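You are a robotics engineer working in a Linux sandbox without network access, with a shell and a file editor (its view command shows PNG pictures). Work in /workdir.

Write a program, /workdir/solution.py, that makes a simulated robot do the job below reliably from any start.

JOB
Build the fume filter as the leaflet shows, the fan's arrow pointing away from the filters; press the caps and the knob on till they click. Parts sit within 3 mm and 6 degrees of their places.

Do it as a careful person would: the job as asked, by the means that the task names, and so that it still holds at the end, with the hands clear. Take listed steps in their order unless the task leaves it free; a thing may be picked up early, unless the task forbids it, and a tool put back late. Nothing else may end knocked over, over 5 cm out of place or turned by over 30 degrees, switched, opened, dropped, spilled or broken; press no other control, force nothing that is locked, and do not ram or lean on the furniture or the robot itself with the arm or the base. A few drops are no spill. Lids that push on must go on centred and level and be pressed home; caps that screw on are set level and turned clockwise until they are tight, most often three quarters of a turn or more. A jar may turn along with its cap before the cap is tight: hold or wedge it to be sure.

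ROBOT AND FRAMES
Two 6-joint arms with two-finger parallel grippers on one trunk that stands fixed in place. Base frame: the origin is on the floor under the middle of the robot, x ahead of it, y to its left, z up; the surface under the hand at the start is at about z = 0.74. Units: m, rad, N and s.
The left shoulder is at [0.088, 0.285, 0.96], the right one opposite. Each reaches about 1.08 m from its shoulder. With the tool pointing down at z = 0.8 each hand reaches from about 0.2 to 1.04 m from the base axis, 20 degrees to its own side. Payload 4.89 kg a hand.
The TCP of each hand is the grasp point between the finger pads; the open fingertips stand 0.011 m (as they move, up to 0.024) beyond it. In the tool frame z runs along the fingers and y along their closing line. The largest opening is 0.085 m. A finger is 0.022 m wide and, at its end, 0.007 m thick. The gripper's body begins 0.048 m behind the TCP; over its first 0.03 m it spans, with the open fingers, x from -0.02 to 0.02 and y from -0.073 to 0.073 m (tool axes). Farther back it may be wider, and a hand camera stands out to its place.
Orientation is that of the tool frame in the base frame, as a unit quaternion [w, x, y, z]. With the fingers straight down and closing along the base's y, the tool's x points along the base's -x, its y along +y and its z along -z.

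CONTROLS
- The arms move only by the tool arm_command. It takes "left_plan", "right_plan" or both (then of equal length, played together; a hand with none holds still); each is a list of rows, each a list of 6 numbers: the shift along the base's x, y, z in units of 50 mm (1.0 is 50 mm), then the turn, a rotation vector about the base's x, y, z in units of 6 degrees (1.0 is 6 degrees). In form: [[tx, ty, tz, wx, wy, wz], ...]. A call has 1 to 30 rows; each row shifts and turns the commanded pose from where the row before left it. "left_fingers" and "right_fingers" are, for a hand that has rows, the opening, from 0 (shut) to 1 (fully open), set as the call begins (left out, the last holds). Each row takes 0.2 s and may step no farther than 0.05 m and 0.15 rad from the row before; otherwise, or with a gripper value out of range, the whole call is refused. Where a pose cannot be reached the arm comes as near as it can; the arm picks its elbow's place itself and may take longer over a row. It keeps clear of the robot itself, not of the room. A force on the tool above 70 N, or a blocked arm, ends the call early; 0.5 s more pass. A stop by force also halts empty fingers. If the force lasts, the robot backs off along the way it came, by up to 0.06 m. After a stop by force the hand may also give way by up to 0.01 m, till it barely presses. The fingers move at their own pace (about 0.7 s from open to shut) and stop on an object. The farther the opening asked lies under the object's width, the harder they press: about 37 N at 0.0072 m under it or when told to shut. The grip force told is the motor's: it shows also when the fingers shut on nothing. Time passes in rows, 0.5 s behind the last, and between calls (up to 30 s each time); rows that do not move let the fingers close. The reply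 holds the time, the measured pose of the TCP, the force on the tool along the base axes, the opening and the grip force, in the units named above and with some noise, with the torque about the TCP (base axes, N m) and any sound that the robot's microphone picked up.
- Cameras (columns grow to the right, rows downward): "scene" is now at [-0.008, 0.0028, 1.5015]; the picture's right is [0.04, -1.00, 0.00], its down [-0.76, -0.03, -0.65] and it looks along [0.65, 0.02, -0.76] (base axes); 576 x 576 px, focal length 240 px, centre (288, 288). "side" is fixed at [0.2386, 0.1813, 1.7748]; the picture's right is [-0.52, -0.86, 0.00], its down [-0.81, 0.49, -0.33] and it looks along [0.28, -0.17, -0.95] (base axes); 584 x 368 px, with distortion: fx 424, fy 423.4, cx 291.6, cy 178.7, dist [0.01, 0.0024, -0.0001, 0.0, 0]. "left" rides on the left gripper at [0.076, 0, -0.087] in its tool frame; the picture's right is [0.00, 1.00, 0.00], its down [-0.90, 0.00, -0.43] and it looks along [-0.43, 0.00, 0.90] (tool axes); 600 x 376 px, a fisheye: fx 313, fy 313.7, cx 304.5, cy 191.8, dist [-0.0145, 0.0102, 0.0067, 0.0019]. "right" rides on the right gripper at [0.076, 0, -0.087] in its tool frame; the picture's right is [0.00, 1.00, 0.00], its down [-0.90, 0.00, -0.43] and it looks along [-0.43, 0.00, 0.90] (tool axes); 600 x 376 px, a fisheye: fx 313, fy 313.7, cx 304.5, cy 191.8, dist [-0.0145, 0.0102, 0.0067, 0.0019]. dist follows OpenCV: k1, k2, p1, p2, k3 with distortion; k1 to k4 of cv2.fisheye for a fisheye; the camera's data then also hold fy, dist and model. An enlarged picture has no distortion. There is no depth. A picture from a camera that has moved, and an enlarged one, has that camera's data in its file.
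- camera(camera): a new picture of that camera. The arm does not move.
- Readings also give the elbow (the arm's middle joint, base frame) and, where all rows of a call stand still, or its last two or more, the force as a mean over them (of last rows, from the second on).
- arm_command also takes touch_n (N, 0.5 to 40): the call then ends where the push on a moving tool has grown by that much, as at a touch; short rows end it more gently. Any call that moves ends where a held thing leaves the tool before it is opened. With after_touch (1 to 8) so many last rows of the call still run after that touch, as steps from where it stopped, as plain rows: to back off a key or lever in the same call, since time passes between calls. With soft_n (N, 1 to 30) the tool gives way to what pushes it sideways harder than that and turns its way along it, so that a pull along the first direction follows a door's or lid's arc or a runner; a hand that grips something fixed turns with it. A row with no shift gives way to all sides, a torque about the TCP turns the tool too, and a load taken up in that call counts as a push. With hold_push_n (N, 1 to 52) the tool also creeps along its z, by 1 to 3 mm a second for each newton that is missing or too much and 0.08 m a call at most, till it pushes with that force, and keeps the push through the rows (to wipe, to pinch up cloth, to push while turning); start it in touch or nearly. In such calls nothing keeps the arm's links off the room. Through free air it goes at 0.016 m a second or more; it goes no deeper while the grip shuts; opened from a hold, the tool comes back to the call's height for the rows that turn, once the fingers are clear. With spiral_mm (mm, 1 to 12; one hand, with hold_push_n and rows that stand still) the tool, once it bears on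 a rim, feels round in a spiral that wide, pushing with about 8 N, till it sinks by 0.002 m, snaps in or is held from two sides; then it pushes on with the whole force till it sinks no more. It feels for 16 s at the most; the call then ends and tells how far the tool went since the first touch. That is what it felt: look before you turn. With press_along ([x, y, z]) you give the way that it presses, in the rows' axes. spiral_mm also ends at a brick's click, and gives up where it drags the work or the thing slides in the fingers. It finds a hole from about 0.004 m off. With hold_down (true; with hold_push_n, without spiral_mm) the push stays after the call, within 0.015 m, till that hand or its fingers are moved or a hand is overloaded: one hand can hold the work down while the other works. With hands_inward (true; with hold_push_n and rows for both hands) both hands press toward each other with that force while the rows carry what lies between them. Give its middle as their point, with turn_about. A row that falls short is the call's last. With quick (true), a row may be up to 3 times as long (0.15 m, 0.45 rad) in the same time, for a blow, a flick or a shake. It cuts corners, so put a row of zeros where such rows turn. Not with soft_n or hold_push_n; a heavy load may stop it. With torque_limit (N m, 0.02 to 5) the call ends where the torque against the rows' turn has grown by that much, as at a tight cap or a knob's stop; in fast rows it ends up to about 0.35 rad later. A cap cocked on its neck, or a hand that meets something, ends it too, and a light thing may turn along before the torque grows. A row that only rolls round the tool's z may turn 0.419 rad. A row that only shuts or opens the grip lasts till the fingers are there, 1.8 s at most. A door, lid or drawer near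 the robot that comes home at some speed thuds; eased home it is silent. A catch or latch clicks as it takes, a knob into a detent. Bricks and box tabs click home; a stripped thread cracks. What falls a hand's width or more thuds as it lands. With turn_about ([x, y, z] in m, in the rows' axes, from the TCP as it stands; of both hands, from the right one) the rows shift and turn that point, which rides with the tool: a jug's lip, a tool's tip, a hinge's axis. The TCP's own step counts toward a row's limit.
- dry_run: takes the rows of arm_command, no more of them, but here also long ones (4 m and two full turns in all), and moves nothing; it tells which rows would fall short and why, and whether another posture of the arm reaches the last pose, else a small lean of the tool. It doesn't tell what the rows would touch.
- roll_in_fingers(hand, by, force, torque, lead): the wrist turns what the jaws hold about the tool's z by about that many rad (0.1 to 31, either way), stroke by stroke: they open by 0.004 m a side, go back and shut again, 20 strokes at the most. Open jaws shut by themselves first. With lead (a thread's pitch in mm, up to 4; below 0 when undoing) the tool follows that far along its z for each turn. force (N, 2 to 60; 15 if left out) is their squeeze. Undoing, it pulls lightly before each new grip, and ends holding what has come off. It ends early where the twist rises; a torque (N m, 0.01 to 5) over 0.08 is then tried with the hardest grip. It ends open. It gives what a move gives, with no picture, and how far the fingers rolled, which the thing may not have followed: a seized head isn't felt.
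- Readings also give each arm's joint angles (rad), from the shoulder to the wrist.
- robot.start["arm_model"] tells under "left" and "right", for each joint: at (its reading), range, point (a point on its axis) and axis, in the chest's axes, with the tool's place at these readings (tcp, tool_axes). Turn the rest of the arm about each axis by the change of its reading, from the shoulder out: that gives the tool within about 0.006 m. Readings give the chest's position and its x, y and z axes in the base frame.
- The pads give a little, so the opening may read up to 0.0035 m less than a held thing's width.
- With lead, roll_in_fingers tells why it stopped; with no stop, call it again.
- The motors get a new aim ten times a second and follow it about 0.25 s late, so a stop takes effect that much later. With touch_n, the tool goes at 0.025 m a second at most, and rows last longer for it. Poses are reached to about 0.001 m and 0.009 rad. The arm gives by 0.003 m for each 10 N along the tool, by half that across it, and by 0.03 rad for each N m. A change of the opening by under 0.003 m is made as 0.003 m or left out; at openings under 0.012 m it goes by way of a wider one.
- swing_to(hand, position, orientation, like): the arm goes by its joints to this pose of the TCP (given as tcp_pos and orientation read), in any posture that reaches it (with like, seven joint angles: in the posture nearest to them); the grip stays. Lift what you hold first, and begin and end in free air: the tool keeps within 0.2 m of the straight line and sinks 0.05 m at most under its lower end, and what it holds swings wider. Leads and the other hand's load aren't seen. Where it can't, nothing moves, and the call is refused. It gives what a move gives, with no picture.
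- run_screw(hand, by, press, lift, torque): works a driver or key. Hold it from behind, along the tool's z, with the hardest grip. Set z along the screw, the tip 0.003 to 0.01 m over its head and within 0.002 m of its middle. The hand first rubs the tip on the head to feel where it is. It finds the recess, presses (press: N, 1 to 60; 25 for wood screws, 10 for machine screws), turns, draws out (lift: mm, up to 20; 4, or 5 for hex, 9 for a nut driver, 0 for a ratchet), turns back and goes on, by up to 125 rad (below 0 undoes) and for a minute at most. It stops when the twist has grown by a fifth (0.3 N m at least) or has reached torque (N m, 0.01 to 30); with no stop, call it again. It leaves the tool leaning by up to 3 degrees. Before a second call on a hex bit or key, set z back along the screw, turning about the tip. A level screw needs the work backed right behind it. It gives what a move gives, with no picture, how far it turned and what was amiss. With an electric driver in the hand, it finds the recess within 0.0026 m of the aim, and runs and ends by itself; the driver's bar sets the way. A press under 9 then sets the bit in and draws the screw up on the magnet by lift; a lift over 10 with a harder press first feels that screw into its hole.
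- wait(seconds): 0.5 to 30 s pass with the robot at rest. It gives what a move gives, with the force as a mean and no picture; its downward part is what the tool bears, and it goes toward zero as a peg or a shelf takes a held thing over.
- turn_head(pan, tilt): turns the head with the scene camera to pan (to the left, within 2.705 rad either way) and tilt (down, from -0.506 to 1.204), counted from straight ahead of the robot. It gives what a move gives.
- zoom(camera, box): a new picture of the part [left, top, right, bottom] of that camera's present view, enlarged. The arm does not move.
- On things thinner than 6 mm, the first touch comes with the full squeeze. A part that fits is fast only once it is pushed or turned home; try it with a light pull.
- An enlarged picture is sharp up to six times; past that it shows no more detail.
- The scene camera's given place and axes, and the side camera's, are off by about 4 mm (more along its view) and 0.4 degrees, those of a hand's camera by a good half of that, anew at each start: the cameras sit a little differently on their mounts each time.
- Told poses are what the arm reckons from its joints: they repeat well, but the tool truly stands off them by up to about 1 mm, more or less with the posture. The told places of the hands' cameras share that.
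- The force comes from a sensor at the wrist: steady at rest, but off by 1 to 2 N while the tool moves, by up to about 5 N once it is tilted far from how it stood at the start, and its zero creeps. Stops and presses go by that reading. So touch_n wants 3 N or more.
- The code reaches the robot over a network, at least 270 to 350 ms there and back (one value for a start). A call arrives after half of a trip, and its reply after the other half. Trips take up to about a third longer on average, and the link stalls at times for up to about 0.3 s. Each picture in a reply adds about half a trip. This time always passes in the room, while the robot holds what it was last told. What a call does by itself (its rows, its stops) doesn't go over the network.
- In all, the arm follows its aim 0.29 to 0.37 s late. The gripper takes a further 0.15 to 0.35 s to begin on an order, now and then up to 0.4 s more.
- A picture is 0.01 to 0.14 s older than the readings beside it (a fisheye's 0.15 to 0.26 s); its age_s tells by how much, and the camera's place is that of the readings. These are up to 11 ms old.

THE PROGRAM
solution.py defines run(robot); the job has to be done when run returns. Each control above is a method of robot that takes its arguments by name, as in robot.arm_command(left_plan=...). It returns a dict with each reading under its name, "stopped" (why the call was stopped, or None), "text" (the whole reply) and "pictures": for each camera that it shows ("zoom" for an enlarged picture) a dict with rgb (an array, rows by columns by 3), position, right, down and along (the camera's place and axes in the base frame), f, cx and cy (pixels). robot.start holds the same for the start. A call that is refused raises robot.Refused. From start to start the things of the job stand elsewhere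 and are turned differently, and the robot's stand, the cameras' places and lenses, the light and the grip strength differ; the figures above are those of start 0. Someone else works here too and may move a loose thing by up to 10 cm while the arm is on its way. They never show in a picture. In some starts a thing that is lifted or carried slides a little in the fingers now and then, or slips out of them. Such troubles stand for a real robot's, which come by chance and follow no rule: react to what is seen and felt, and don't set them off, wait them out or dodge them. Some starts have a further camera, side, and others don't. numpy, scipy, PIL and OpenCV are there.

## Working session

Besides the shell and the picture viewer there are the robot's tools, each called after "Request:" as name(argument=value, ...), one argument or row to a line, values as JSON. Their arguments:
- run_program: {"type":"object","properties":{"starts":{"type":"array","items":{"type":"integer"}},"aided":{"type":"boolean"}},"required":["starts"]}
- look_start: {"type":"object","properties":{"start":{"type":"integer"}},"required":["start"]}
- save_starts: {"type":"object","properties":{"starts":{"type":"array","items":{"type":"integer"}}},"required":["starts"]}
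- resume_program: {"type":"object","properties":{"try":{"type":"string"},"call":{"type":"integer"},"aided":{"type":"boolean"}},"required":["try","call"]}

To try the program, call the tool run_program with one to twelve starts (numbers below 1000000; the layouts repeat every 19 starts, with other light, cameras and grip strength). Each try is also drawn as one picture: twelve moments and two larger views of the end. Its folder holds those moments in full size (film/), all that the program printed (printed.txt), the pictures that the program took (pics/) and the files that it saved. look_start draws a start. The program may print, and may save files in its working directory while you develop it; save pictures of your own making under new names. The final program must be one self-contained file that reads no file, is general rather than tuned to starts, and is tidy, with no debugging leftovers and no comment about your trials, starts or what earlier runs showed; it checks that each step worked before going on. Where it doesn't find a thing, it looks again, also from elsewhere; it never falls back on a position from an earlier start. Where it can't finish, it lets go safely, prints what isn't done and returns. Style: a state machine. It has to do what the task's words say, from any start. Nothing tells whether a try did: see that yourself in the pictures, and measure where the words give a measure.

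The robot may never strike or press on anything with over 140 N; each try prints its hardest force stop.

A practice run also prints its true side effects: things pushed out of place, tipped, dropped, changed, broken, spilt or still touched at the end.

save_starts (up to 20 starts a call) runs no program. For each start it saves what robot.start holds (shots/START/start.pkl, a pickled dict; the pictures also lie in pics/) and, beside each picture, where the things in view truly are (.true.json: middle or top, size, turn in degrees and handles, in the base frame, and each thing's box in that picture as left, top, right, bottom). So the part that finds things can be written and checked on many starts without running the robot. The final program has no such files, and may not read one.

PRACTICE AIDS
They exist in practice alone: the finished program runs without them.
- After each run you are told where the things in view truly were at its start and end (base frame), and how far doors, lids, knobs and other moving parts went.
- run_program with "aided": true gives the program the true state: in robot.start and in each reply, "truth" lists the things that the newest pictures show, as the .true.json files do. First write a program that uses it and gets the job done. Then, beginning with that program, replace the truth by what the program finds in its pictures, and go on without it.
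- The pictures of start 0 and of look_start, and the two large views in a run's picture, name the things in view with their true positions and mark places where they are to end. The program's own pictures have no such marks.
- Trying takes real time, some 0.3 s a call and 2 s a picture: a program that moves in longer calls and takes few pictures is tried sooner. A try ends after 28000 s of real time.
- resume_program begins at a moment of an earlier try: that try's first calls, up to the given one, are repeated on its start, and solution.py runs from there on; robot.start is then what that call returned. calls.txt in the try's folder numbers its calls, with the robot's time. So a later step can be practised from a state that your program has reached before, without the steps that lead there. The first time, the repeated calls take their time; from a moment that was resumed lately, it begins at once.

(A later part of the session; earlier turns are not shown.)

```bash
cd /workdir && cat dev/src/00_geometry.py dev/src/10_models.py
```

```text
"""Builds the fume filter: finds each part with the cameras, carries it to the base and checks that it sits."""
import functools
import itertools
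from collections import Counter
from dataclasses import dataclass

import cv2
import numpy as np
from scipy.ndimage import gaussian_filter1d
from scipy.spatial.transform import Rotation

MM = 0.001
TABLE_Z = 0.74
TRAY = 9 * MM
RAIL_TOP = TABLE_Z + TRAY + 13 * MM
X, Y, Z = np.eye(3)
AXES = (Z, -Z, X, -X, Y, -Y)
DOWN = np.diag([-1.0, 1.0, -1.0])


# ---------------------------------------------------------------- geometry

def turn(vector):
    return Rotation.from_rotvec(vector).as_matrix()


def turn_of(R):
    return Rotation.from_matrix(R).as_rotvec()


def pose(p=(0, 0, 0), R=np.eye(3)):
    T = np.eye(4)
    T[:3, :3], T[:3, 3] = R, p
    return T


def inverse(T):
    return pose(-T[:3, :3].T @ T[:3, 3], T[:3, :3].T)


def apply(T, points):
    return np.asarray(points) @ T[:3, :3].T + T[:3, 3]


def shifted(T, d):
    return pose(T[:3, 3] + d, T[:3, :3])


def unit(v):
    return v / np.maximum(np.linalg.norm(v, axis=-1, keepdims=True), 1e-12)


def wrap(angle):
    return (angle + np.pi) % (2 * np.pi) - np.pi


def heading(v):
    return np.arctan2(v[1], v[0])


def swing(a, b):
    """The shortest turn that takes direction a to direction b, as a rotation vector."""
    axis = np.cross(a, b)
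    return unit(axis) * np.arctan2(np.linalg.norm(axis), a @ b)


def upended(up):
    """A turn that points one of the six axes upward."""
    return turn(swing(up, Z) if up[2] > -0.9 else np.pi * X)


def upper_axis(T):
    return max(AXES, key=lambda axis: T[2, :3] @ axis)


def level(v):
    return unit(v * [1, 1, 0])


def nudged(T, step):
    return pose(T[:3, 3] + step[:3], turn(step[3:]) @ T[:3, :3])


def difference(A, B):
    """The shift and the turn that take pose B to pose A."""
    return np.r_[A[:3, 3] - B[:3, 3], turn_of(A[:3, :3] @ B[:3, :3].T)]


def near(A, B, shift, angle):
    off = difference(A, B)
    return np.linalg.norm(off[:3]) < shift and np.linalg.norm(off[3:]) < angle


def box(x0, x1, y0, y1, z0, z1):
    """A box from its limits in mm, as (pose, half sizes)."""
    low, high = np.array([x0, y0, z0]) * MM, np.array([x1, y1, z1]) * MM
    return pose((low + high) / 2), np.abs(high - low) / 2


def placed(T, boxes):
    return [(T @ B, half) for B, half in boxes]


def corners(boxes):
    signs = np.array(list(itertools.product((-1, 1), repeat=3)))
    return np.vstack([apply(B, signs * half) for B, half in boxes])


def skin(boxes, step):
    """Points spread over the surfaces of the boxes."""
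    points = []
    for B, half in boxes:
        grid = np.stack(np.meshgrid(*[np.linspace(-h, h, int(2 * h / step) + 2) for h in half]), -1).reshape(-1, 3)
        points.append(apply(B, grid[(np.abs(grid) > half - 1e-6).any(1)]))
    return np.vstack(points)


def distance(points, boxes, far=0.03):
    """The least distance from the points to the boxes (below 0 inside), up to far."""
    low, high = points.min(0), points.max(0)
    for B, half in boxes:
        extent = np.abs(B[:3, :3]) @ half + far
        if (B[:3, 3] + extent > low).all() and (B[:3, 3] - extent < high).all():
            q = np.abs((points - B[:3, 3]) @ B[:3, :3]) - half
            far = min(far, (np.linalg.norm(np.maximum(q, 0), axis=1) + np.minimum(q.max(1), 0)).min())
    return far


def entry(eye, rays, boxes, grow):
    """After how many of their lengths the rays from the eye enter one of the boxes (made larger by grow)."""
    first = np.full(len(rays), np.inf)
    for B, half in boxes:
        origin = (eye - B[:3, 3]) @ B[:3, :3]
        if (np.abs(origin) < half + grow).all():
            continue
        local = rays @ B[:3, :3] + 1e-12
        a, b = (-half - grow - origin) / local, (half + grow - origin) / local
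        enter, leave = np.minimum(a, b).max(1), np.maximum(a, b).min(1)
        first = np.where((enter < leave) & (leave > 0), np.minimum(first, enter), first)
    return first


def hidden(points, eye, boxes, grow):
    return entry(eye, points - eye, boxes, grow) < 1


# ---------------------------------------------------------------- models of the parts (mm)

# Colours as log(red / green), log(green / blue), their tolerance, and the least and most brightness.
COLOURS = {"wood": (0.14, 0.23, 0.16, 60, 300), "black": (0.0, 0.0, 0.25, -50, 100),
           "white": (-0.02, 0.0, 0.13, 110, 400), "glass": (-0.03, 0.12, 0.25, 40, 300),
           "blue": (-0.4, -0.47, 0.36, 25, 300), "yellow": (0.15, 1.1, 0.55, 50, 300),
           "red": (0.97, -0.08, 0.45, 40, 300), "teal": (-0.85, 0.0, 0.5, 25, 300),
           "orange": (0.64, 0.65, 0.33, 60, 300)}
OWN = -1


# An edge sample is a row: its point, half its length, the normals of the two faces that meet there, the radius
# of the rounding, whether it gets darker (-1) or brighter (1) outward, and the colour on its inner side.

def edge(point, half, face, other, radius=0, shade=0, colour=None):
    return np.r_[point * MM, half * MM, face, other, radius * MM, shade, list(COLOURS).index(colour) if colour else OWN]


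def straight(a, b, face, other, step=8, **looks):
    a, b = np.array(a, float), np.array(b, float)
    count = int(np.linalg.norm(b - a) / step) + 1
    return [edge(a + (b - a) * (i + 0.5) / count, (b - a) / count * 0.4, face, other, **looks) for i in range(count)]


def polygon(points, z, face=Z, **looks):
    """The edges along an anticlockwise line of points in a level face."""
    return [row for a, b in zip(points, points[1:])
            for row in straight((*a, z), (*b, z), face, unit(np.cross([*np.subtract(b, a), 0], Z)), **looks)]


def frame(x0, x1, y0, y1, z, face=Z, radius=0, **looks):
    x0, x1, y0, y1 = x0 + radius, x1 - radius, y0 + radius, y1 - radius
    return polygon([(x0, y0), (x1, y0), (x1, y1), (x0, y1), (x0, y0)], z - radius * face[2], face, radius=radius, **looks)


def uprights(x, y, half, z0, z1, radius):
    """The upright edges of a square bar with rounded corners, which is round where radius is half."""
    return [row for a, b in itertools.product((-X, X), (-Y, Y)) for p in [np.array([x, y, 0]) + (half - radius) * (a + b)]
            for row in straight(p + z0 * Z, p + z1 * Z, a, b, radius=radius)]


def ring(x, y, z, radius, face=Z, count=8, **looks):
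    around = [turn(Z * 2 * np.pi * (i + 0.5) / count) @ X for i in range(count)]
    return [edge(np.array([x, y, z]) + radius * d, np.cross(Z, d) * radius * 1.5 / count, face, d, **looks) for d in around]


def marks(points, face, colour):
    """Spots whose colour tells which way round a part lies."""
    return [np.r_[np.array(point) * MM, face, list(COLOURS).index(colour)] for point in points]


def turned(edges, R):
    edges = np.array(edges)
    edges[:, :12] = (edges[:, :12].reshape(-1, 4, 3) @ R.T).reshape(-1, 12)
    return list(edges)


@dataclass(eq=False)
class Shape:
    """A kind of part about its middle, z up. folds: how often it looks the same in a turn about z (0: round)."""
    name: str
    size: tuple
    colour: str
    boxes: list
    edges: np.ndarray
    folds: int
    reversible: bool = False
    marks: tuple = ()

    def __post_init__(self):
        self.half = np.array(self.size) * MM / 2
        self.edges, self.marks = np.array(self.edges), np.reshape(self.marks, (-1, 7))
        self.edges[self.edges[:, 14] == OWN, 14] = list(COLOURS).index(self.colour)


RODS = [(x, y) for x in (-100, 100) for y in (-50, 50)]
PLATE, POST_TOP, LID_TOP, ROD_TOP = 12, 94, 100, 108.2
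SHAFT, COLLAR_TOP, SHAFT_TOP = (74, -92), 22, 31.5
RIBS = box(-80, 80, -46, 46, 0, 19)
OVER_BASE = [box(-118, 118, -68, 68, 0, 300), box(-10, 100, -112, -68, 0, 300)]


def base_shape():
    edges = frame(-118, 118, -68, 68, PLATE, Z, 1.5) + frame(-118, 118, -68, 68, 0, -Z, 1.5)
    edges = [row for row in edges if not (row[1] < -60 * MM and -14 * MM < row[0] < 104 * MM)]
    edges += [row for row in frame(-10, 100, -112, -68, 20, Z, 1.5) if row[1] < -72 * MM]
    edges += frame(-5, 95, -108, -72, 20.3, shade=-1, colour="white")
    edges += ring(*SHAFT, SHAFT_TOP, 2.4) + ring(*SHAFT, COLLAR_TOP, 6, colour="white")
    boxes = [box(-117, 117, -67, 67, 0, PLATE - 1), box(-9, 99, -111, -69, 0, 19), RIBS,
             box(SHAFT[0] - 2, SHAFT[0] + 2, SHAFT[1] - 2, SHAFT[1] + 2, 20, SHAFT_TOP - 1)]
    for x, y in RODS:
        edges += uprights(x, y, 2.45, 30, 106, 2.45) + ring(x, y, ROD_TOP, 1.5)
        boxes.append(box(x - 1.8, x + 1.8, y - 1.8, y + 1.8, PLATE, ROD_TOP - 1))
    for x, s in itertools.product((-58.5, -20.5, 11.5, 43.5), (-1, 1)):
        edges += straight((x + 6 * s, -36, 20), (x + 6 * s, 36, 20), Z, s * X, 12, shade=-1)
    return Shape("base", (236, 136, 0), "black", boxes, edges, 1)


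def leaflet_shape():
    """Known by the line where it stands on the table; it leans back from there and faces the robot within 30 degrees."""
    edges = polygon([(0, 210), (0, -210)], 0) + polygon([(0, -210), (0, 210)], 0, colour="wood")
    boxes = [box(z * 0.55 - 20, 320 - z * 0.55, -220, 220, z - 30, z) for z in range(30, 271, 30)]
    return Shape("leaflet", (30, 420, 0), "white", boxes, edges, 6)


def post_shape():
    side = polygon([(5.1, -2.8), (5.1, 2.8)], 41, step=3)
    for z, face in ((41, Z), (-41, -Z)):
        for line in ([(10, -8.7), (10, -3.5)], [(10, 3.5), (10, 8.7)], [(8.3, 3.1), (9.8, 3.1)], [(9.8, -3.1), (8.3, -3.1)],
                     [(5.6, 3.6), (7.2, 5.1)], [(7.2, -5.1), (5.6, -3.6)]):
            side += polygon(line, z, face, step=3)
    side += polygon([(5.1, -2.8), (5.1, 2.8)], -41, -Z, step=3)
    for s in (-1, 1):
        side += straight((10, 3.1 * s, -41), (10, 3.1 * s, 41), X, -s * Y, 14)
    edges = [row for k in range(4) for row in turned(side, turn(k * np.pi / 2 * Z))] + uprights(0, 0, 10, -41, 41, 1.2)
    edges += ring(0, 0, 41, 2.85, shade=1, colour="black") + ring(0, 0, -41, 2.85, -Z, shade=1, colour="black")
    return Shape("post", (20, 20, 82), "white", [box(-9.7, 9.7, -9.7, 9.7, -41, 41)], edges, 4, True)


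def slab_shape(name, size, colour, cut=0, drawing=(), spots=()):
    """A cassette or panel, thin along x; cut is how far its corners are cut off."""
    x, y, z = np.array(size) / 2
    edges = list(drawing)
    for s, t in itertools.product((-1, 1), repeat=2):
        edges += straight((s * x, cut - y, t * z), (s * x, y - cut, t * z), t * Z, s * X)
        edges += straight((s * x, t * y, cut - z), (s * x, t * y, z - cut), t * Y, s * X)
        edges += straight((-x, s * (y - cut), t * z), (x, s * (y - cut), t * z), t * Z, unit(s * Y + t * Z * (cut > 0)), 2.4)
        if cut:
            edges += straight((-x, s * y, t * (z - cut)), (x, s * y, t * (z - cut)), s * Y, unit(s * Y + t * Z), 2.4)
    boxes = [box(-x, x, cut - y, y - cut, -z, z)] + [box(-x, x, -y, y, cut - z, z - cut)] * (cut > 0)
    return Shape(name, size, colour, boxes, edges, 1 if drawing else 2, not drawing, spots)


def lid_shape():
    edges = frame(-112, 112, -62, 62, -8) + frame(-112, 112, -62, 62, -14, -Z)
    edges += frame(-38, 38, -7, 7, 13.5, Z, 0.7, colour="black", step=4)
    edges += [row for x, y in RODS for row in ring(x, y, -8, 3.4, colour="black")]
    return Shape("lid", (224, 124, 28), "teal", [box(-112, 112, -62, 62, -14, -8), box(-37.5, 37.5, -6.5, 6.5, -8, 13)], edges, 2)


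def button_shape(name, radius, height, colour):
    """A knurled cap or knob with a bevelled top and a bore from below."""
    h, inner = height / 2, radius * 0.68
    edges = ring(0, 0, h, radius - 1.35, count=16) + ring(0, 0, h - 1.6, radius - 0.15, count=24)
    edges += ring(0, 0, -h, radius - 0.15, -Z, 24) + uprights(0, 0, radius - 0.1, -h, h - 1.6, radius - 0.1)
    boxes = [B for a in (0, np.pi / 4) for B in placed(pose(R=turn(a * Z)), [box(-inner, inner, -inner, inner, -h, h)])]
    return Shape(name, (2 * radius, 2 * radius, height), colour, boxes, edges, 0)


ARROW = polygon([(-10, -5), (0, -5), (0, -13), (11, 0), (0, 13), (0, 5), (-10, 5), (-10, -5)], 40.2,
                step=4, shade=-1, colour="white")
ARROW_SPOTS = (marks([(-3, 0, 40), (2.3, 7, 40), (2.3, -7, 40)], Z, "white") + marks([(-2.3, 8, 40), (-2.3, -8, 40)], Z, "red")
               + marks([(0, 0, -40)], -Z, "red") + marks([(0, 43, 0)], Y, "red") + marks([(0, -43, 0)], -Y, "red"))
BASE, LEAFLET, POST, LID = base_shape(), leaflet_shape(), post_shape(), lid_shape()
BOARD = Shape("tray", (320, 270, 9), "wood", [box(-160, 160, -135, 135, -4.5, 4.5)], frame(-159.8, 159.8, -134.8, 134.8, 4.5), 2)
SCREEN = slab_shape("dust screen", (10, 86, 80), "blue")
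PLEATED = slab_shape("pleated filter", (22, 86, 80), "white")
CARBON = slab_shape("carbon cassette", (16, 86, 80), "yellow")
FAN = slab_shape("fan", (25, 86, 80), "red", drawing=ARROW, spots=ARROW_SPOTS)
GRILLE = slab_shape("end grille", (5, 88, 81), "teal", 2)
WINDOW = slab_shape("side window", (5, 188, 81), "glass", 2)
CAP = button_shape("cap", 8, 14, "orange")
KNOB = button_shape("knob", 10.9, 17, "white")


def place(x, y, z, across=False):
    return pose(np.array([x, y, z]) * MM, turn(across * np.pi / 2 * Z))


def assembly(parts):
    """The base with the parts on it as one shape; of those only the posts and the lid sit firmly enough to measure by."""
    edges, boxes = list(BASE.edges), list(BASE.boxes)
    for shape, T in parts:
        if shape in (POST, LID):
            edges += [np.r_[row[:3] + T[:3, 3], row[3:]] for row in turned(shape.edges, T[:3, :3])]
        if shape is not WINDOW:
            boxes += placed(T, shape.boxes)
    return Shape("assembly", BASE.size, BASE.colour, boxes, edges, 1)


# The leaflet's steps: each part and where its middle belongs on the base.
STEPS = ([(POST, place(x, y, PLATE + 41)) for x, y in RODS]
         + [(shape, place(x, 0, PLATE + 40))
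            for shape, x in ((SCREEN, -71.5), (PLEATED, -39.5), (CARBON, -4.5), (CARBON, 27.5), (FAN, 64))]
         + [(GRILLE, place(x, 0, PLATE + 40.5)) for x in (-100, 100)]
         + [(WINDOW, place(0, y, PLATE + 40.5, across=True)) for y in (-50, 50)]
         + [(LID, place(0, 0, POST_TOP + 14))]
         + [(CAP, place(x, y, LID_TOP + 7)) for x, y in RODS]
         + [(KNOB, place(*SHAFT, COLLAR_TOP + 8.5))])
```

```bash
cd /workdir && cat dev/src/20_vision.py
```

```text
# ---------------------------------------------------------------- pictures

def camera_pose(data):
    u, _, v = np.linalg.svd(np.array([data["right"], data["down"], data["along"]]).T)
    return pose(data["position"], u @ v)


def square_around(pixels, width, height):
    """A square zoom box around the pixels, inside the picture."""
    pixels = np.clip(pixels, 0, [width, height])
    low, high = pixels.min(0), pixels.max(0)
    side = int(np.clip((high - low).max() + 10, 60, height))
    left, top = np.clip((low + high - side) / 2, 0, [width - side, height - side]).astype(int).tolist()
    return [left, top, left + side, top + side]


def chroma(rgb):
    log = np.log(rgb + 10)
    return log[..., 0] - log[..., 1], log[..., 1] - log[..., 2]


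def greenness(rgb):
    u, v = chroma(rgb)
    return 0.7 * v - u


def unlike_glass(rgb):
    """How far colours are from the pale blue-green with which a window veils what is behind it."""
    u, v = chroma(rgb)
    return np.sqrt((u + 0.12) ** 2 + (v + 0.03) ** 2 + (0.15 * np.log((rgb.max(-1) + 10) / 180)) ** 2)


class Picture:
    """An enlarged (pinhole) picture, its camera, and the boxes of the gripper that stands in it."""

    def __init__(self, data, camera, blockers):
        self.rgb = data["rgb"].astype(np.float32)
        self.told, self.camera, self.blockers = camera_pose(data), camera, blockers
        self.f, self.centre = data["f"], np.array([data["cx"], data["cy"]]) - 0.5
        small = cv2.resize(self.rgb, (60, 60), interpolation=cv2.INTER_AREA)
        wood = small[self.likeness(small, "wood") > 0.3]
        self.green = np.percentile(greenness(wood), 40) if len(wood) > 100 else 0.02

    @property
    def pose(self):
        return self.told @ self.camera.correction

    def project(self, points):
        local = apply(inverse(self.pose), points)
        return self.f * local[..., :2] / np.maximum(local[..., 2:], 1e-3) + self.centre

    def holds(self, pixels, border=3):
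        return ((pixels > border) & (pixels < np.array(self.rgb.shape[1::-1]) - 1 - border)).all(-1)

    def shows(self, points, others=()):
        seen = self.holds(self.project(points), 8)
        seen[seen] = ~hidden(points[seen], self.pose[:3, 3], self.blockers + list(others), 1 * MM)
        return seen

    def sample(self, pixels):
        return cv2.remap(self.rgb, pixels.astype(np.float32), None, cv2.INTER_LINEAR, borderMode=cv2.BORDER_REPLICATE)

    def likeness(self, rgb, colour):
        """From 0 to 1, how well pixels have a colour. Glass is known by being greener than the wood."""
        u0, v0, tolerance, darkest, brightest = COLOURS[colour]
        (u, v), level = chroma(rgb), np.maximum(np.maximum(rgb[..., 0], rgb[..., 1]), rgb[..., 2])
        off = ((u - u0) ** 2 + (v - v0) ** 2) / tolerance ** 2
        like = np.clip(np.minimum(level - darkest, brightest - level) / 30 + 0.5, 0, 1) / (1 + off * off)
        return like * np.clip((greenness(rgb) - self.green - 0.015) / 0.045, 0, 1) if colour == "glass" else like

    def matches(self, rgb, colours):
        """The likeness of each row of pixels to its own colour, given by number."""
        like = np.zeros(rgb.shape[:-1])
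        for i in np.unique(colours):
            like[colours == i] = self.likeness(rgb[colours == i], list(COLOURS)[int(i)])
        return like

    def flattened(self, origin, step, size, others):
        """The picture laid on a level grid that begins at origin, and where on the grid it has a free view."""
        C, side = self.pose, len(self.rgb)
        K = np.array([[self.f, 0, self.centre[0]], [0, self.f, self.centre[1]], [0, 0, 1]])
        H = K @ C[:3, :3].T @ np.c_[step * X, step * Y, origin - C[:3, 3]]
        grid = np.mgrid[3:side:6, 3:side:6][::-1].reshape(2, -1).T
        rays = unit(np.c_[grid, np.ones(len(grid))] @ np.linalg.inv(K).T @ C[:3, :3].T)
        points = C[:3, 3] + rays * (origin[2] - C[2, 3]) / np.minimum(rays[:, 2:], -0.1)
        free = ~hidden(points, C[:3, 3], self.blockers + list(others), 0) & (rays[:, 2] < -0.35)
        free = cv2.resize(free.reshape(side // 6, -1).astype(np.float32), (side, side))
        rgb, free = (cv2.warpPerspective(layer, H, size, flags=cv2.INTER_LINEAR | cv2.WARP_INVERSE_MAP)
                     for layer in (self.rgb, free))
        return rgb, cv2.erode(free, np.ones((3, 3))) > 0.9


def outline(shape, T, picture, others=()):
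    """The edges of a shape that the picture should show: points, half lengths, outward directions, which are rims."""
    R, eye, edges = T[:3, :3], picture.pose[:3, 3], shape.edges
    points, along, face, other = apply(T, edges[:, :3]), edges[:, 3:6] @ R.T, edges[:, 6:9] @ R.T, edges[:, 9:12] @ R.T
    ray = unit(points - eye)
    a, b = -(face * ray).sum(1), -(other * ray).sum(1)
    out = unit(np.cross(along, ray))
    out *= np.where((out * (other - 0.01 * face)).sum(1) < 0, -1, 1)[:, None]
    points, marked = points + edges[:, 12:13] * out, edges[:, 13] != 0
    keep = np.where(marked, a > 0.1, (a * b < 0) | (edges[:, 12] == 0) & (np.minimum(a, b) > 0.12))
    keep &= np.abs((unit(along) * ray).sum(1)) < 0.985
    keep[keep] = picture.shows(points[keep], others)
    keep[keep] = ~hidden(points[keep], eye, placed(T, shape.boxes), -0.3 * MM)
    return points[keep], along[keep], out[keep], ((a * b < 0) & ~marked)[keep], keep


CHANNELS = np.array([[0.33, 0.34, 0.33], [0.8, -0.8, 0], [0.5, 0.5, -1.0]], np.float32).T


def probe(shape, T, picture, others, doubt):
    """Cuts across a shape's expected edges as far as its pose is in doubt.

    For each cut: how a step of the pose and of the camera moves it, the offsets (px) and weights
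    of the clearest edges found on it, and the picture's scale there.
    """
    points, along, out, rim, keep = outline(shape, T, picture, others)
    if not len(points):
        return np.zeros((0, 12)), np.zeros((0, 6)), np.zeros((0, 6)), np.zeros(0)
    pixels, C = picture.project(points), picture.pose
    tangent = picture.project(points + along) - pixels
    normal = unit(tangent)[:, ::-1] * [1, -1]
    normal *= np.sign(((picture.project(points + MM * out) - pixels) * normal).sum(1))[:, None]
    local = apply(inverse(C), points)
    scale = picture.f / local[:, 2]
    pull = np.c_[normal, -(normal * local[:, :2]).sum(1) / local[:, 2]] * scale[:, None]
    J = np.c_[pull @ C[:3, :3].T, np.cross(points - T[:3, 3], pull @ C[:3, :3].T), -pull, -np.cross(local, pull)]
    half = int(min(2.5 * np.linalg.norm(J[:, :6] @ doubt, axis=1).max(), 90)) + 7
    cut = pixels[:, None] + np.arange(-half, half + 1)[:, None] * normal[:, None]
    rgb = sum(picture.sample(cut + s * tangent[:, None]) for s in np.linspace(-1, 1, 5)) / 5
    light = (rgb / 255) ** 2.2
    slope = gaussian_filter1d(light @ CHANNELS, 1.2, axis=1, order=1)
    strength = np.linalg.norm(slope, axis=2)
    a, b, c = strength[:, :-2], strength[:, 1:-1], strength[:, 2:]
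    contrast = strength / (gaussian_filter1d(light.mean(2), 2.0, axis=1) + 0.01) ** 0.8
    contrast *= (slope[..., 0] * shape.edges[keep, 13:14] >= 0) * picture.holds(cut)
    contrast = contrast[:, 1:-1] * (b > a) * (b >= c)
    like = np.pad(picture.matches(gaussian_filter1d(rgb, 1.0, axis=1), shape.edges[keep, 14]), ((0, 0), (3, 3)), "edge")
    leaving = 0.2 + np.maximum(like[:, :-8] - like[:, 8:], 0) * rim[:, None]
    offsets = np.arange(1 - half, half) + np.clip(0.5 * (a - c) / np.minimum(a - 2 * b + c, -1e-9), -0.5, 0.5)
    merit = contrast ** 0.3 * leaving ** 0.6
    best = np.argsort(-merit / (1 + 0.3 * np.abs(offsets) / half), axis=1)[:, :6]
    weights = (1 - 1 / (1 + (contrast / 0.025) ** 2)) * merit / (merit.max(1, keepdims=True) + 1e-9)
    return J, np.take_along_axis(offsets, best, 1), np.take_along_axis(weights, best, 1), scale


def joined(cuts):
    return [np.concatenate(column) for column in zip(*cuts)]


def search(cuts, doubt):
    """The step within the doubt that puts the most cuts on edges, found by narrowing random draws."""
    J, offsets, weights, _ = (column[::len(cuts[0]) // 500 + 1] for column in cuts)
    J, rng, grid = J[:, :6] @ doubt, np.random.default_rng(0), np.arange(-100, 100.1, 0.5)
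    draws = rng.normal(size=(2500, 6)) * 1.2
    for shrink in (0.35, 0.2, 0.12, 0.07, 0.04):
        width = np.hypot(0.8, shrink * np.linalg.norm(J, axis=1))[:, None, None]
        table = (weights[..., None] / (1 + ((grid - offsets[..., None]) / width) ** 2) ** 2).max(1)
        places = np.clip(2 * draws @ J.T + 200.5, 0, 400).astype(int)
        score = table[np.arange(len(J)), places].mean(1) - 0.003 * (draws ** 2).sum(1)
        best = draws[np.argsort(-score)[:40]]
        draws = np.vstack([best, np.repeat(best, 25, axis=0) + rng.normal(size=(1000, 6)) * shrink])
    return doubt @ best[0]


def solve(cuts, expected, width, stiffness, gone):
    """Robust least squares for the step that puts the cuts on their edges; gives it and how well each cut agrees."""
    J, offsets, weights, scale = cuts
    J, rows = J[:, :len(gone)], np.arange(len(J))
    for _ in range(4):
        agree = weights / (1 + ((offsets - expected[:, None]) / np.hypot(1.2, width * scale)[:, None]) ** 2) ** 2
        best = agree.argmax(1)
        w = agree[rows, best] / np.hypot(0.8, 0.3 * MM * scale) ** 2
        step = np.linalg.solve(J.T @ (J * w[:, None]) + stiffness, J.T @ (w * offsets[rows, best]) - stiffness @ gone)
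        expected = J @ step
    return step, agree[rows, best]


def fit(shape, start, pictures, spread, others=(), axes=np.eye(3)):
    """Moves a shape till its edges lie on those of the pictures; gives its pose and the share of edges borne out.

    spread tells how far the start may be off: three shifts in mm and three turns in degrees, along the axes.
    """
    doubt = np.kron(np.eye(2), axes) * np.r_[np.array(spread[:3]) * MM, np.radians(spread[3:])]
    stiffness, T = np.linalg.inv(doubt @ doubt.T), start
    for share, width in ((1, None), (0.3, None), (0.1, 0.8), (0.05, 0.5), (0.02, 0.4)):
        cuts = joined([probe(shape, T, picture, others, doubt * share) for picture in pictures])
        if len(cuts[0]) < 6:
            return start, 0.0
        if width is None:
            T = nudged(T, search(cuts, doubt * share))
        else:
            step, agree = solve(cuts, np.zeros(len(cuts[0])), width * MM, stiffness, difference(T, start))
            T = nudged(T, step)
    return T, float(agree.mean())


def calibrate(camera, pictures, T, doubt):
    """Fits the camera's mounting together with the base's pose, which is known within doubt (mm, degrees)."""
    seen = [fit(BASE, T, [picture], (5, 5, 3, 0.3, 0.3, 1.5)) for picture in pictures]
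    sigma = np.r_[np.array(doubt[:3]) * MM, np.radians(doubt[3:]), [3 * MM] * 3, [0.006] * 3]
    kept = [(picture, own) for picture, (own, support) in zip(pictures, seen) if support > 0.3]
    for width in (1.0, 0.6, 0.4, 0.4) if kept else ():
        cuts = [probe(BASE, own, picture, (), np.zeros((6, 6))) for picture, own in kept]
        ahead = np.concatenate([cut[0][:, :6] @ difference(own, T) for cut, (_, own) in zip(cuts, kept)])
        cuts = joined(cuts)
        cuts[1] += ahead[:, None]
        gone = np.r_[np.zeros(6), difference(camera.correction, np.eye(4))]
        step, _ = solve(cuts, ahead, width * MM, np.diag(sigma ** -2.0), gone)
        T, camera.correction = nudged(T, step[:6]), camera.correction @ nudged(np.eye(4), step[6:])
        kept = [(picture, T) for picture, _ in kept]
    return T, len(kept)
```

```bash
cd /workdir && cat dev/src/25_search.py
```

```text
# ---------------------------------------------------------------- finding things

SEEN, SURE = 0.45, 0.6
# Parts whose edges are faint score lower than the others by about this factor.
FAINT = {WINDOW: 0.8, CAP: 0.85, KNOB: 0.7}


def upper_face(shape, R):
    """For a shape that rests turned by R: the height of its upper face and the edges around that face."""
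    edges = np.array(turned(shape.edges, R))
    swap = edges[:, 11] > 0.9
    edges[swap, 6:12] = edges[swap][:, [9, 10, 11, 6, 7, 8]]
    edges = edges[edges[:, 8] > 0.9]
    edges[:, :3] += edges[:, 12:13] * (edges[:, 6:9] + edges[:, 9:12])
    top = np.median(edges[:, 2])
    edges = edges[np.abs(edges[:, 2] - top) < 9 * MM]
    edges[:, 9:12] = level(edges[:, 9:12])
    return top, edges, edges[:, :3] - (0.9 if shape is POST else 2.2) * MM * edges[:, 9:12]


def tint(shape, T, pictures, others=()):
    """How well the pictures show a shape's colours: on its upper face or, for glass and round parts, within its outline."""
    values = []
    for picture in pictures:
        if shape is WINDOW or not shape.folds:
            points, along, out, rim, _ = outline(shape, T, picture, others)
            if not rim.any():
                continue
            inside, outside = (sum(picture.sample(picture.project(points + side * d * MM * out + s * along)[None])[0]
                                   for d in (1.5, 3) for s in (-1, 0, 1))[rim] / 6 for side in (-1, 1))
            if shape is WINDOW:
                values += list(1.5 * np.clip((unlike_glass(outside) - unlike_glass(inside)) / 0.04, -1, 1))
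            else:
                values += list(picture.likeness(inside, shape.colour) * (1 - 0.5 * picture.likeness(outside, shape.colour)))
        else:
            R = upended(upper_axis(T))
            _, edges, spots = upper_face(shape, R)
            spots = apply(T, spots @ R)
            rgb = picture.sample(picture.project(spots)[None])[0]
            values += list(picture.matches(rgb, edges[:, 14])[picture.shows(spots, others)])
    return max(float(np.mean(values)), 0.0) if len(values) > 5 else 0.0


def marked(shape, T, pictures, others=()):
    """How well the spots that tell a shape's way round have their colours; None where none is in view."""
    points, faces, values = apply(T, shape.marks[:, :3]), shape.marks[:, 3:6] @ T[:3, :3].T, []
    for picture in pictures if len(points) else ():
        seen = picture.shows(points, others) & ((unit(picture.pose[:3, 3] - points) * faces).sum(1) > 0.3)
        values += list(picture.matches(picture.sample(picture.project(points)[None])[0], shape.marks[:, 6])[seen])
    return float(np.mean(values)) if values else None


def bored(shape, T, pictures, others):
    """How well a round part shows a dark bore in its lower end and none in its upper; None where neither end is in view."""
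    values, around = [], np.array([X, -X, Y, -Y])
    for picture, end in itertools.product(pictures, (1, -1)):
        spots = apply(T, np.vstack([around * MM, around * 0.65 * shape.half[0]]) + end * shape.half[2] * Z)
        if picture.shows(spots, others).all() and end * unit(picture.pose[:3, 3] - spots[0]) @ T[:3, 2] > 0.3:
            light = picture.sample(picture.project(spots)[None])[0].mean(1) + 10
            dark = np.clip((0.92 - light[:4].min() / np.median(light[4:])) / 0.15, 0, 1)
            values.append(dark if end < 0 else 1 - dark)
    return float(np.mean(values)) if values else None


def views_of(shape, T, pictures, others):
    """In how many of the pictures a shape would be in free view; a part of it counts in part."""
    points = corners(placed(T, [(B, 0.7 * half) for B, half in shape.boxes]))
    return sum(picture.shows(points, others).mean() for picture in pictures)


def sight(shape, start, pictures, spread, others):
    """Fits a shape near a pose; gives the pose and how convincing it is (SEEN and more for a part that is there)."""
    T, support = fit(shape, start, pictures, spread, others)
    spots = (marked if shape.folds else bored)(shape, T, pictures, others)
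    colours = min(tint(shape, T, pictures, others) / 0.8, 1) * (1 if spots is None else min(0.2 + spots, 1))
    shown = min(views_of(shape, T, pictures, others) / min(0.5 * len(pictures), 1.6), 1)
    faint = 0.8 if shape is POST and abs(T[2, 2]) < 0.7 else FAINT.get(shape, 1)
    return T, support * colours * shown / faint


def likely_places(shape, R, floor, pictures, low, high, others=(), count=6):
    """The poses on a floor, turned by R and any yaw, where the pictures best show a shape's upper face."""
    top, edges, spots = upper_face(shape, R)
    middle = floor + np.abs(R[2]) @ shape.half
    step = (2.5 if np.ptp(spots[:, :2], axis=0).prod() > 0.01 or shape is LEAFLET else 1.25) * MM
    radius = np.linalg.norm(spots[:, :2], axis=1).max() + 6 * step
    origin, size = np.r_[np.array(low) - radius, middle + top], tuple(((np.subtract(high, low) + 2 * radius) / step).astype(int))
    colours = np.unique(edges[:, 14]).astype(int)
    layers, views = np.zeros((size[1], size[0], 2 + len(colours)), np.float32), np.full(size[::-1], 0.01, np.float32)
    for picture in pictures:
        rgb, free = picture.flattened(origin, step, size, others)
        if not free.any():
            continue
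        x, y, width, height = cv2.boundingRect(free.astype(np.uint8))
        part = np.s_[y:y + height, x:x + width]
        log = cv2.GaussianBlur(np.log(rgb[part] + 25) @ (CHANNELS * np.float32([1, 2, 2])), (0, 0), 0.7)
        gx, gy = cv2.Sobel(log, -1, 1, 0, scale=1 / 8), cv2.Sobel(log, -1, 0, 1, scale=1 / 8)
        xx, yy, xy = (cv2.transform(product, np.ones((1, 3))) for product in (gx * gx, gy * gy, gx * gy))
        energy = xx + yy + 0.03 ** 2
        smooth = cv2.GaussianBlur(rgb[part], (0, 0), 0.6)
        found = [(xx - yy) / energy, 2 * xy / energy] + [picture.likeness(smooth, list(COLOURS)[i]) for i in colours]
        layers[part] += np.dstack(found) * free[part][..., None]
        views[part] += free[part]
    layers /= views[..., None]
    own = layers[..., 2 + list(colours).index(list(COLOURS).index(shape.colour))]
    span = int(np.ptp(spots[:, :2], axis=0).min() / step) + 3
    seeds = cv2.blur(own ** 2, (span, span)) > 0.08
    rim = int(radius / step) + 1
    seeds[:rim], seeds[-rim:], seeds[:, :rim], seeds[:, -rim:] = False, False, False, False
    seeds = np.flatnonzero(seeds)
    if not len(seeds):
        return []
    edges, spots = edges[::len(edges) // 70 + 1], spots[::len(edges) // 70 + 1]
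    layer, flat = 2 + np.searchsorted(colours, edges[:, 14]), layers.reshape(-1, layers.shape[2])
    folds = shape.folds if abs(R[2, 2]) > 0.9 else 2 if shape.reversible else 1
    yaws = np.arange(-np.pi / folds, np.pi / folds, 2.2 * step / radius) if folds else [0.0]
    scores = np.zeros((len(yaws), len(seeds)))
    for k, yaw in enumerate(yaws):
        on, inside, outside = (np.round(points @ turn(yaw * Z).T / step).astype(int) @ [1, size[0], 0]
                               for points in (edges[:, :3], spots, edges[:, :3] + 2.5 * step * edges[:, 9:12]))
        hopeful = np.flatnonzero(flat[seeds[:, None] + inside[::6], layer[::6]].mean(1) > 0.3)
        angle, places = 2 * (np.arctan2(edges[:, 10], edges[:, 9]) + yaw), seeds[hopeful, None]
        sharp = np.maximum(flat[places + on, 0] * np.cos(angle) + flat[places + on, 1] * np.sin(angle), 0)
        scores[k, hopeful] = (np.sqrt(sharp) * flat[places + inside, layer] * (1 - 0.7 * flat[places + outside, layer] ** 2)).mean(1)
    points = origin + np.c_[seeds % size[0], seeds // size[0], 0 * seeds] * step - top * Z
    best, which, poses = scores.max(0), scores.argmax(0), []
    while len(poses) < count and best.max() > 0.1:
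        i = best.argmax()
        poses.append((best[i], pose(points[i], turn(yaws[which[i]] * Z) @ R)))
        best[np.linalg.norm(points - points[i], axis=1) < max(radius / 2, 12 * MM)] = 0
    return poses


class Sketch:
    """A picture's edges, as straight segments and as a map for each direction, and how far it sees before known things."""
    BINS = 12

    def __init__(self, picture, others):
        self.picture, self.eye, self.side = picture, picture.pose[:3, 3], len(picture.rgb)
        light = cv2.GaussianBlur((picture.rgb / 255) ** 2.2, (0, 0), 1.1)
        gx, gy = (cv2.Sobel(light @ CHANNELS, -1, dx, 1 - dx, scale=1 / 8) for dx in (1, 0))
        xx, yy, xy = (cv2.GaussianBlur(product.sum(2), (0, 0), 0.6) for product in (gx * gx, gy * gy, gx * gy))
        contrast, angle = np.sqrt(xx + yy) / (light.mean(2) + 0.01) ** 0.8, np.arctan2(2 * xy, xx - yy) / 2
        pixels, normal = np.mgrid[:self.side, :self.side][::-1].transpose(1, 2, 0), np.dstack([np.cos(angle), np.sin(angle)])
        beside = [cv2.remap(contrast, (pixels + s * normal).astype(np.float32), None, cv2.INTER_LINEAR) for s in (-1, 1)]
        weight = (contrast >= np.maximum(*beside)) * (1 - 1 / (1 + (contrast / 0.025) ** 2))
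        self.depth = entry(self.eye, self.rays(pixels[2::4, 2::4].reshape(-1, 2)), picture.blockers + list(others), 1 * MM)
        self.maps, segments = [], []
        for k in range(self.BINS):
            own = (weight * (np.cos(2 * (angle - k * np.pi / self.BINS)) > 0.88)).astype(np.float32)
            spread = np.maximum.reduce([cv2.dilate(own, np.ones((n, n))) * share for n, share in ((3, 1), (5, 0.75), (7, 0.45), (11, 0.2))])
            self.maps.append(spread - 0.5 * cv2.blur(spread, (25, 25)))
            _, labels, stats, _ = cv2.connectedComponentsWithStats((own > 0.2).astype(np.uint8))
            for i in 1 + np.flatnonzero(stats[1:, 4] > 25):
                x, y, width, height, _ = stats[i]
                points = np.argwhere(labels[y:y + height, x:x + width] == i)[:, ::-1] + [x, y]
                along = np.linalg.svd(points - points.mean(0), full_matrices=False)[2][0]
                reach = (points - points.mean(0)) @ along
                segments.append(points.mean(0) + np.outer([reach.min(), reach.max()], along))
        self.maps, self.segments = np.array(self.maps), self.rays(np.reshape(segments, (-1, 2))).reshape(-1, 2, 3)

    def rays(self, pixels):
        return unit(np.c_[(pixels - self.picture.centre) / self.picture.f, np.ones(len(pixels))] @ self.picture.pose[:3, :3].T)

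    def read(self, points, along):
        """How clear an edge there is at each point in the given direction, and which of the points are in view."""
        pixels = self.picture.project(points)
        dx, dy = (self.picture.project(points + along) - pixels).T
        x, y = np.clip(pixels + 0.5, 0, self.side - 1).astype(int).T
        seen = self.picture.holds(pixels) & (np.linalg.norm(points - self.eye, axis=1) < self.depth[y // 4 * (self.side // 4) + x // 4])
        return self.maps[np.round(np.arctan2(dx, -dy) / np.pi * self.BINS).astype(int) % self.BINS, y, x] * seen, seen

    def rate(self, edges, places, turns):
        """For many poses of a box at once, how well its edges lie on those of the picture."""
        eyes = np.einsum("ni,nij->nj", self.eye - places, turns)
        facing = [eyes @ edges[:, i:i + 3].T > (edges[:, :3] * edges[:, i:i + 3]).sum(1) for i in (6, 9)]
        n, m = np.nonzero(facing[0] | facing[1])
        points, along = (np.einsum("nij,nj->ni", turns[n], edges[m, i:i + 3]) for i in (0, 3))
        clear, seen = self.read(places[n] + points, along)
        return np.bincount(n, clear, len(places)) / (np.bincount(n, 0.3 + 0.7 * seen, len(places)) + 1e-9)


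def strange_lines(sketches, low, high):
    """The ends of straight edges in space that all pictures agree on and that belong to no known thing, table or tray."""
    found = []
    for a, b in itertools.permutations(sketches, 2):
        planes = unit(np.cross(b.segments[:, 0], b.segments[:, 1]))
        depths = (planes @ (b.eye - a.eye))[:, None] / (np.einsum("sei,ti->ste", a.segments, planes) + 1e-12)
        ends = (a.eye + a.segments[:, None] * depths[..., None]).reshape(-1, 2, 3)
        heights, length = ends[..., 2] - TABLE_Z, np.linalg.norm(ends[:, 0] - ends[:, 1], axis=1)
        keep = (ends[..., :2] > low).all((1, 2)) & (ends[..., :2] < high).all((1, 2)) & (length > 0.02) & (length < 0.2)
        keep &= (heights.min(1) > -2 * MM) & (heights.max(1) > 3 * MM) & (heights.max(1) < 0.2) & (np.abs(heights - TRAY).max(1) > 2 * MM)
        found.append(ends[keep])
    ends = np.vstack(found)
    along = np.repeat(ends[:, 1] - ends[:, 0], 12, axis=0)
    points = np.repeat(ends[:, 0], 12, axis=0) + along * np.tile(np.linspace(0.05, 0.95, 12), len(ends))[:, None]
    clear = np.sort([sketch.read(points, 0.05 * along)[0].reshape(-1, 12).mean(1) for sketch in sketches], axis=0)
    score, lines = np.maximum(clear, 0.1).prod(0) * np.linalg.norm(along[::12], axis=1) ** 0.7, []
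    while len(lines) < 70 and score.max(initial=0) > 0:
        lines.append(ends[score.argmax()])
        way = unit(lines[-1][1] - lines[-1][0])
        score[np.linalg.norm(np.cross(ends - lines[-1][0], way), axis=2).max(1) < 4 * MM] = 0
    return lines


def tumbled(shape, sketches, lines, count):
    """Rough poses of a box-like shape that lies any way at all: hung by one of its edges on each line and swung around it."""
    centre, half = shape.boxes[0][0][:3, 3], np.abs(corners(shape.boxes[:1 + (shape is not LID)]) - shape.boxes[0][0][:3, 3]).max(0)
    edges, rng = slab_shape("", 2 * half / MM, shape.colour).edges, np.random.default_rng(0)
    edges = edges[np.linalg.norm(edges[:, 3:6], axis=1) > 2 * MM]
    edges = edges[np.linspace(0, len(edges) - 1, 40).astype(int)]

    def best(places, turns, keep):
        above = places[:, 2] - np.abs(turns[:, 2]) @ half > TABLE_Z - 3 * MM
        score = np.full(len(places), -1.0)
        score[above] = sum(sketch.rate(edges, places[above], turns[above]) for sketch in sketches) / len(sketches)
        order = np.argsort(-score)[:keep]
        return score[order], places[order], turns[order]

    found = []
    for a, b in lines:
        way, length, places, turns = unit(b - a), np.linalg.norm(b - a), [], []
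        for axis in [axis for axis in AXES if abs(axis @ half) > max(0.02, length / 2 - 0.005)]:
            swung = turn(np.outer(np.radians(np.arange(0, 360, 4)), way)) @ turn(swing(axis, way))
            room = abs(axis @ half) - length / 2
            for slide in np.linspace(-room, room, min(int(abs(room) / 0.004) + 1, 5)):
                places.append((a + b) / 2 + slide * way - swung @ (half * (axis == 0)))
                turns.append(swung)
        if places:
            found.append(best(np.vstack(places), np.vstack(turns), 3))
    poses = []
    for score, places, turns in sorted(found, key=lambda draws: -draws[0][0])[:4 * count]:
        for size in (4 * MM, 2.5 * MM, 1.5 * MM, 1 * MM):
            copies, jolt = np.arange(300) % len(places), rng.normal(size=(300, 6)) * size * (np.arange(300) >= len(places))[:, None]
            score, places, turns = best(places[copies] + jolt[:, :3] * 0.6, turn(jolt[:, 3:] * 0.6 / half.max()) @ turns[copies], 10)
        poses.append((score[0], pose(places[0] - turns[0] @ centre, turns[0])))
    poses.sort(key=lambda found: -found[0])
    return [(s, T) for i, (s, T) in enumerate(poses) if all(np.linalg.norm(T[:3, 3] - K[:3, 3]) > 3 * MM for _, K in poses[:i])][:count]


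@dataclass(eq=False)
class Part:
    """A loose part, how convincingly it was seen, and the hand that last looked at it closely."""
    shape: Shape
    pose: np.ndarray
    merit: float
    inspector: object = None

    @property
    def boxes(self):
        return placed(self.pose, self.shape.boxes)


def bottom(shape, T):
    up = np.abs(T[2, :3])
    return T[2, 3] - (up if shape.folds else np.array([np.hypot(up[0], up[1]), 0, up[2]])) @ shape.half


def core(shape, T):
    """Points a little inside a shape's surface."""
    return apply(T, skin([(B, half - 2.4 * MM) for B, half in shape.boxes], 4 * MM))


def unrolled(T):
    """The pose of a lying part, rolled about its z till one of its sides is on top."""
    return T @ pose(R=turn(wrap(4 * heading(T[2, :3])) / 4 * Z)) if abs(T[2, 2]) < 0.7 else T


def rested(shape, T):
    """The pose made exactly level on the table or a tray, where it is nearly so."""
    T = T if shape.folds else unrolled(T)
    lean = swing(T[:3, :3] @ upper_axis(T), Z)
    flat = pose(T[:3, 3], turn(lean) @ T[:3, :3])
    sink = min((floor - bottom(shape, flat) for floor in (TABLE_Z, TABLE_Z + TRAY)), key=abs)
    return shifted(flat, sink * Z) if np.linalg.norm(lean) < np.radians(3) and abs(sink) < 5.5 * MM else T


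def find_tray(pictures, area, others):
    """The boxes of the tray that lies near a point, if there is one."""
    starts = [pose(area + [x, y, TRAY / 2]) for x in (-0.11, -0.06, -0.01, 0.04) for y in (-0.04, 0, 0.04)]
    T, support = max((fit(BOARD, T, pictures, (20, 20, 0.1, 0.02, 0.02, 4), others) for T in starts), key=lambda found: found[1])
    return placed(pose(np.r_[T[:2, 3], TABLE_Z + TRAY / 2], T[:3, :3]), BOARD.boxes) * (support > 0.6)


def find_clutter(picture, T, trays, others):
    """Points on top of the trays' rails and pins around a place: what looks grey near its top, and grey or dark at its foot."""
    step, count = 1.5 * MM, 130
    points = np.c_[(np.mgrid[:count, :count][::-1].reshape(2, -1).T - count / 2) * step + T[:2, 3], np.full(count ** 2, RAIL_TOP)]
    found = on_tray = hidden(points - 0.05 * Z, T[:3, 3] + 100 * Z, trays, -4 * MM).reshape(count, count)
    for below, dark in ((11.5 * MM, 0.72), (3.5 * MM, 0)):
        rgb, free = picture.flattened(points[0] - below * Z, step, (count, count), others)
        warmth, free = sum(chroma(rgb)), free & on_tray
        if not free.any():
            return points[:0]
        found = found & free & ((warmth < np.median(warmth[free]) - 0.13) | (rgb[..., 0] < dark * np.median(rgb[free, 0])))
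    return points[found.ravel()]


class Survey:
    """A search of some pictures on floors, each a height and two corners; the first is the largest.

    accept(shape, pose, slack) tells whether a part can be somewhere.
    """

    def __init__(self, pictures, floors, accept):
        self.pictures, self.floors, self.accept = pictures, floors, accept

    def resting(self, shape, up, count, others):
        """Rough poses of a shape that rests with one of its axes up. A round part shows as a spot however it lies."""
        for floor, low, high in self.floors:
            R = upended(up) if shape.folds else np.eye(3)
            for score, T in likely_places(shape, R, floor, self.pictures, low, high, others, count):
                if not shape.folds:
                    for yaw in np.radians(np.arange(0, 360, 30)) if up[0] else [0]:
                        yield pose(np.r_[T[:2, 3], floor + abs(up @ shape.half)], turn(yaw * Z) @ upended(up))
                elif score > 0.22:
                    yield T

    def fallen(self, shape, others):
        """Rough poses of a box-like shape that lies any way at all."""
        sketches = [Sketch(picture, others) for picture in self.pictures]
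        turns = ([k * np.pi / 8 * Z for k in range(4)] if shape is POST else [0 * Z] if shape.reversible else
                 [0 * Z, np.pi * X, np.pi * Y, np.pi * Z])
        for _, T in tumbled(shape, sketches, strange_lines(sketches, *self.floors[0][1:]), 10 if shape is POST else 5):
            centre = pose(shape.boxes[0][0][:3, 3])
            yield from (T @ centre @ pose(R=turn(vector)) @ inverse(centre) for vector in turns)

    def find(self, shape, count, others, thorough, needed):
        """Up to count parts of one shape, or one doubtful one if it is needed. The likelier ways to lie are tried first."""
        ups = [Z] if shape is LID else [Z, -Z, X] if not shape.folds else [Z, X, Y] if shape.reversible else AXES
        lean = 6 if thorough else 1
        ways = [(self.resting(shape, up, 14 if shape is WINDOW else count + 5, others),
                 (3, 3, 4, 5, 5, 4) if shape.folds else (3, 3, 2.5, lean, lean, 12 if up[0] else 0.1)) for up in ups]
        if shape.folds and thorough:
            ways.append((self.fallen(shape, others), (3, 3, 3, 6, 6, 6) if shape is POST else (2, 2, 2, 3, 3, 3)))
        sightings, kept, sure = [], [], 0.8 if thorough else SURE
        for starts, spread in ways:
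            for start in starts:
                if self.accept(shape, start, 3 * MM) and not any(merit > sure and near(start, T, 0.012, np.pi) for T, merit in kept):
                    sightings.append(sight(shape, start, self.pictures, spread, others))
            kept = []
            for T, merit in sorted(sightings, key=lambda sighting: -sighting[1]):
                if (merit > SEEN * (0.7 if needed and not kept else 1) and self.accept(shape, T, 0)
                        and all(distance(core(shape, T), placed(K, shape.boxes)) > 0 for K, _ in kept)):
                    kept.append((T, merit))
            if sum(merit > sure for _, merit in kept) >= count:
                break
        return [Part(shape, rested(shape, T), merit) for T, merit in kept[:count]]
```

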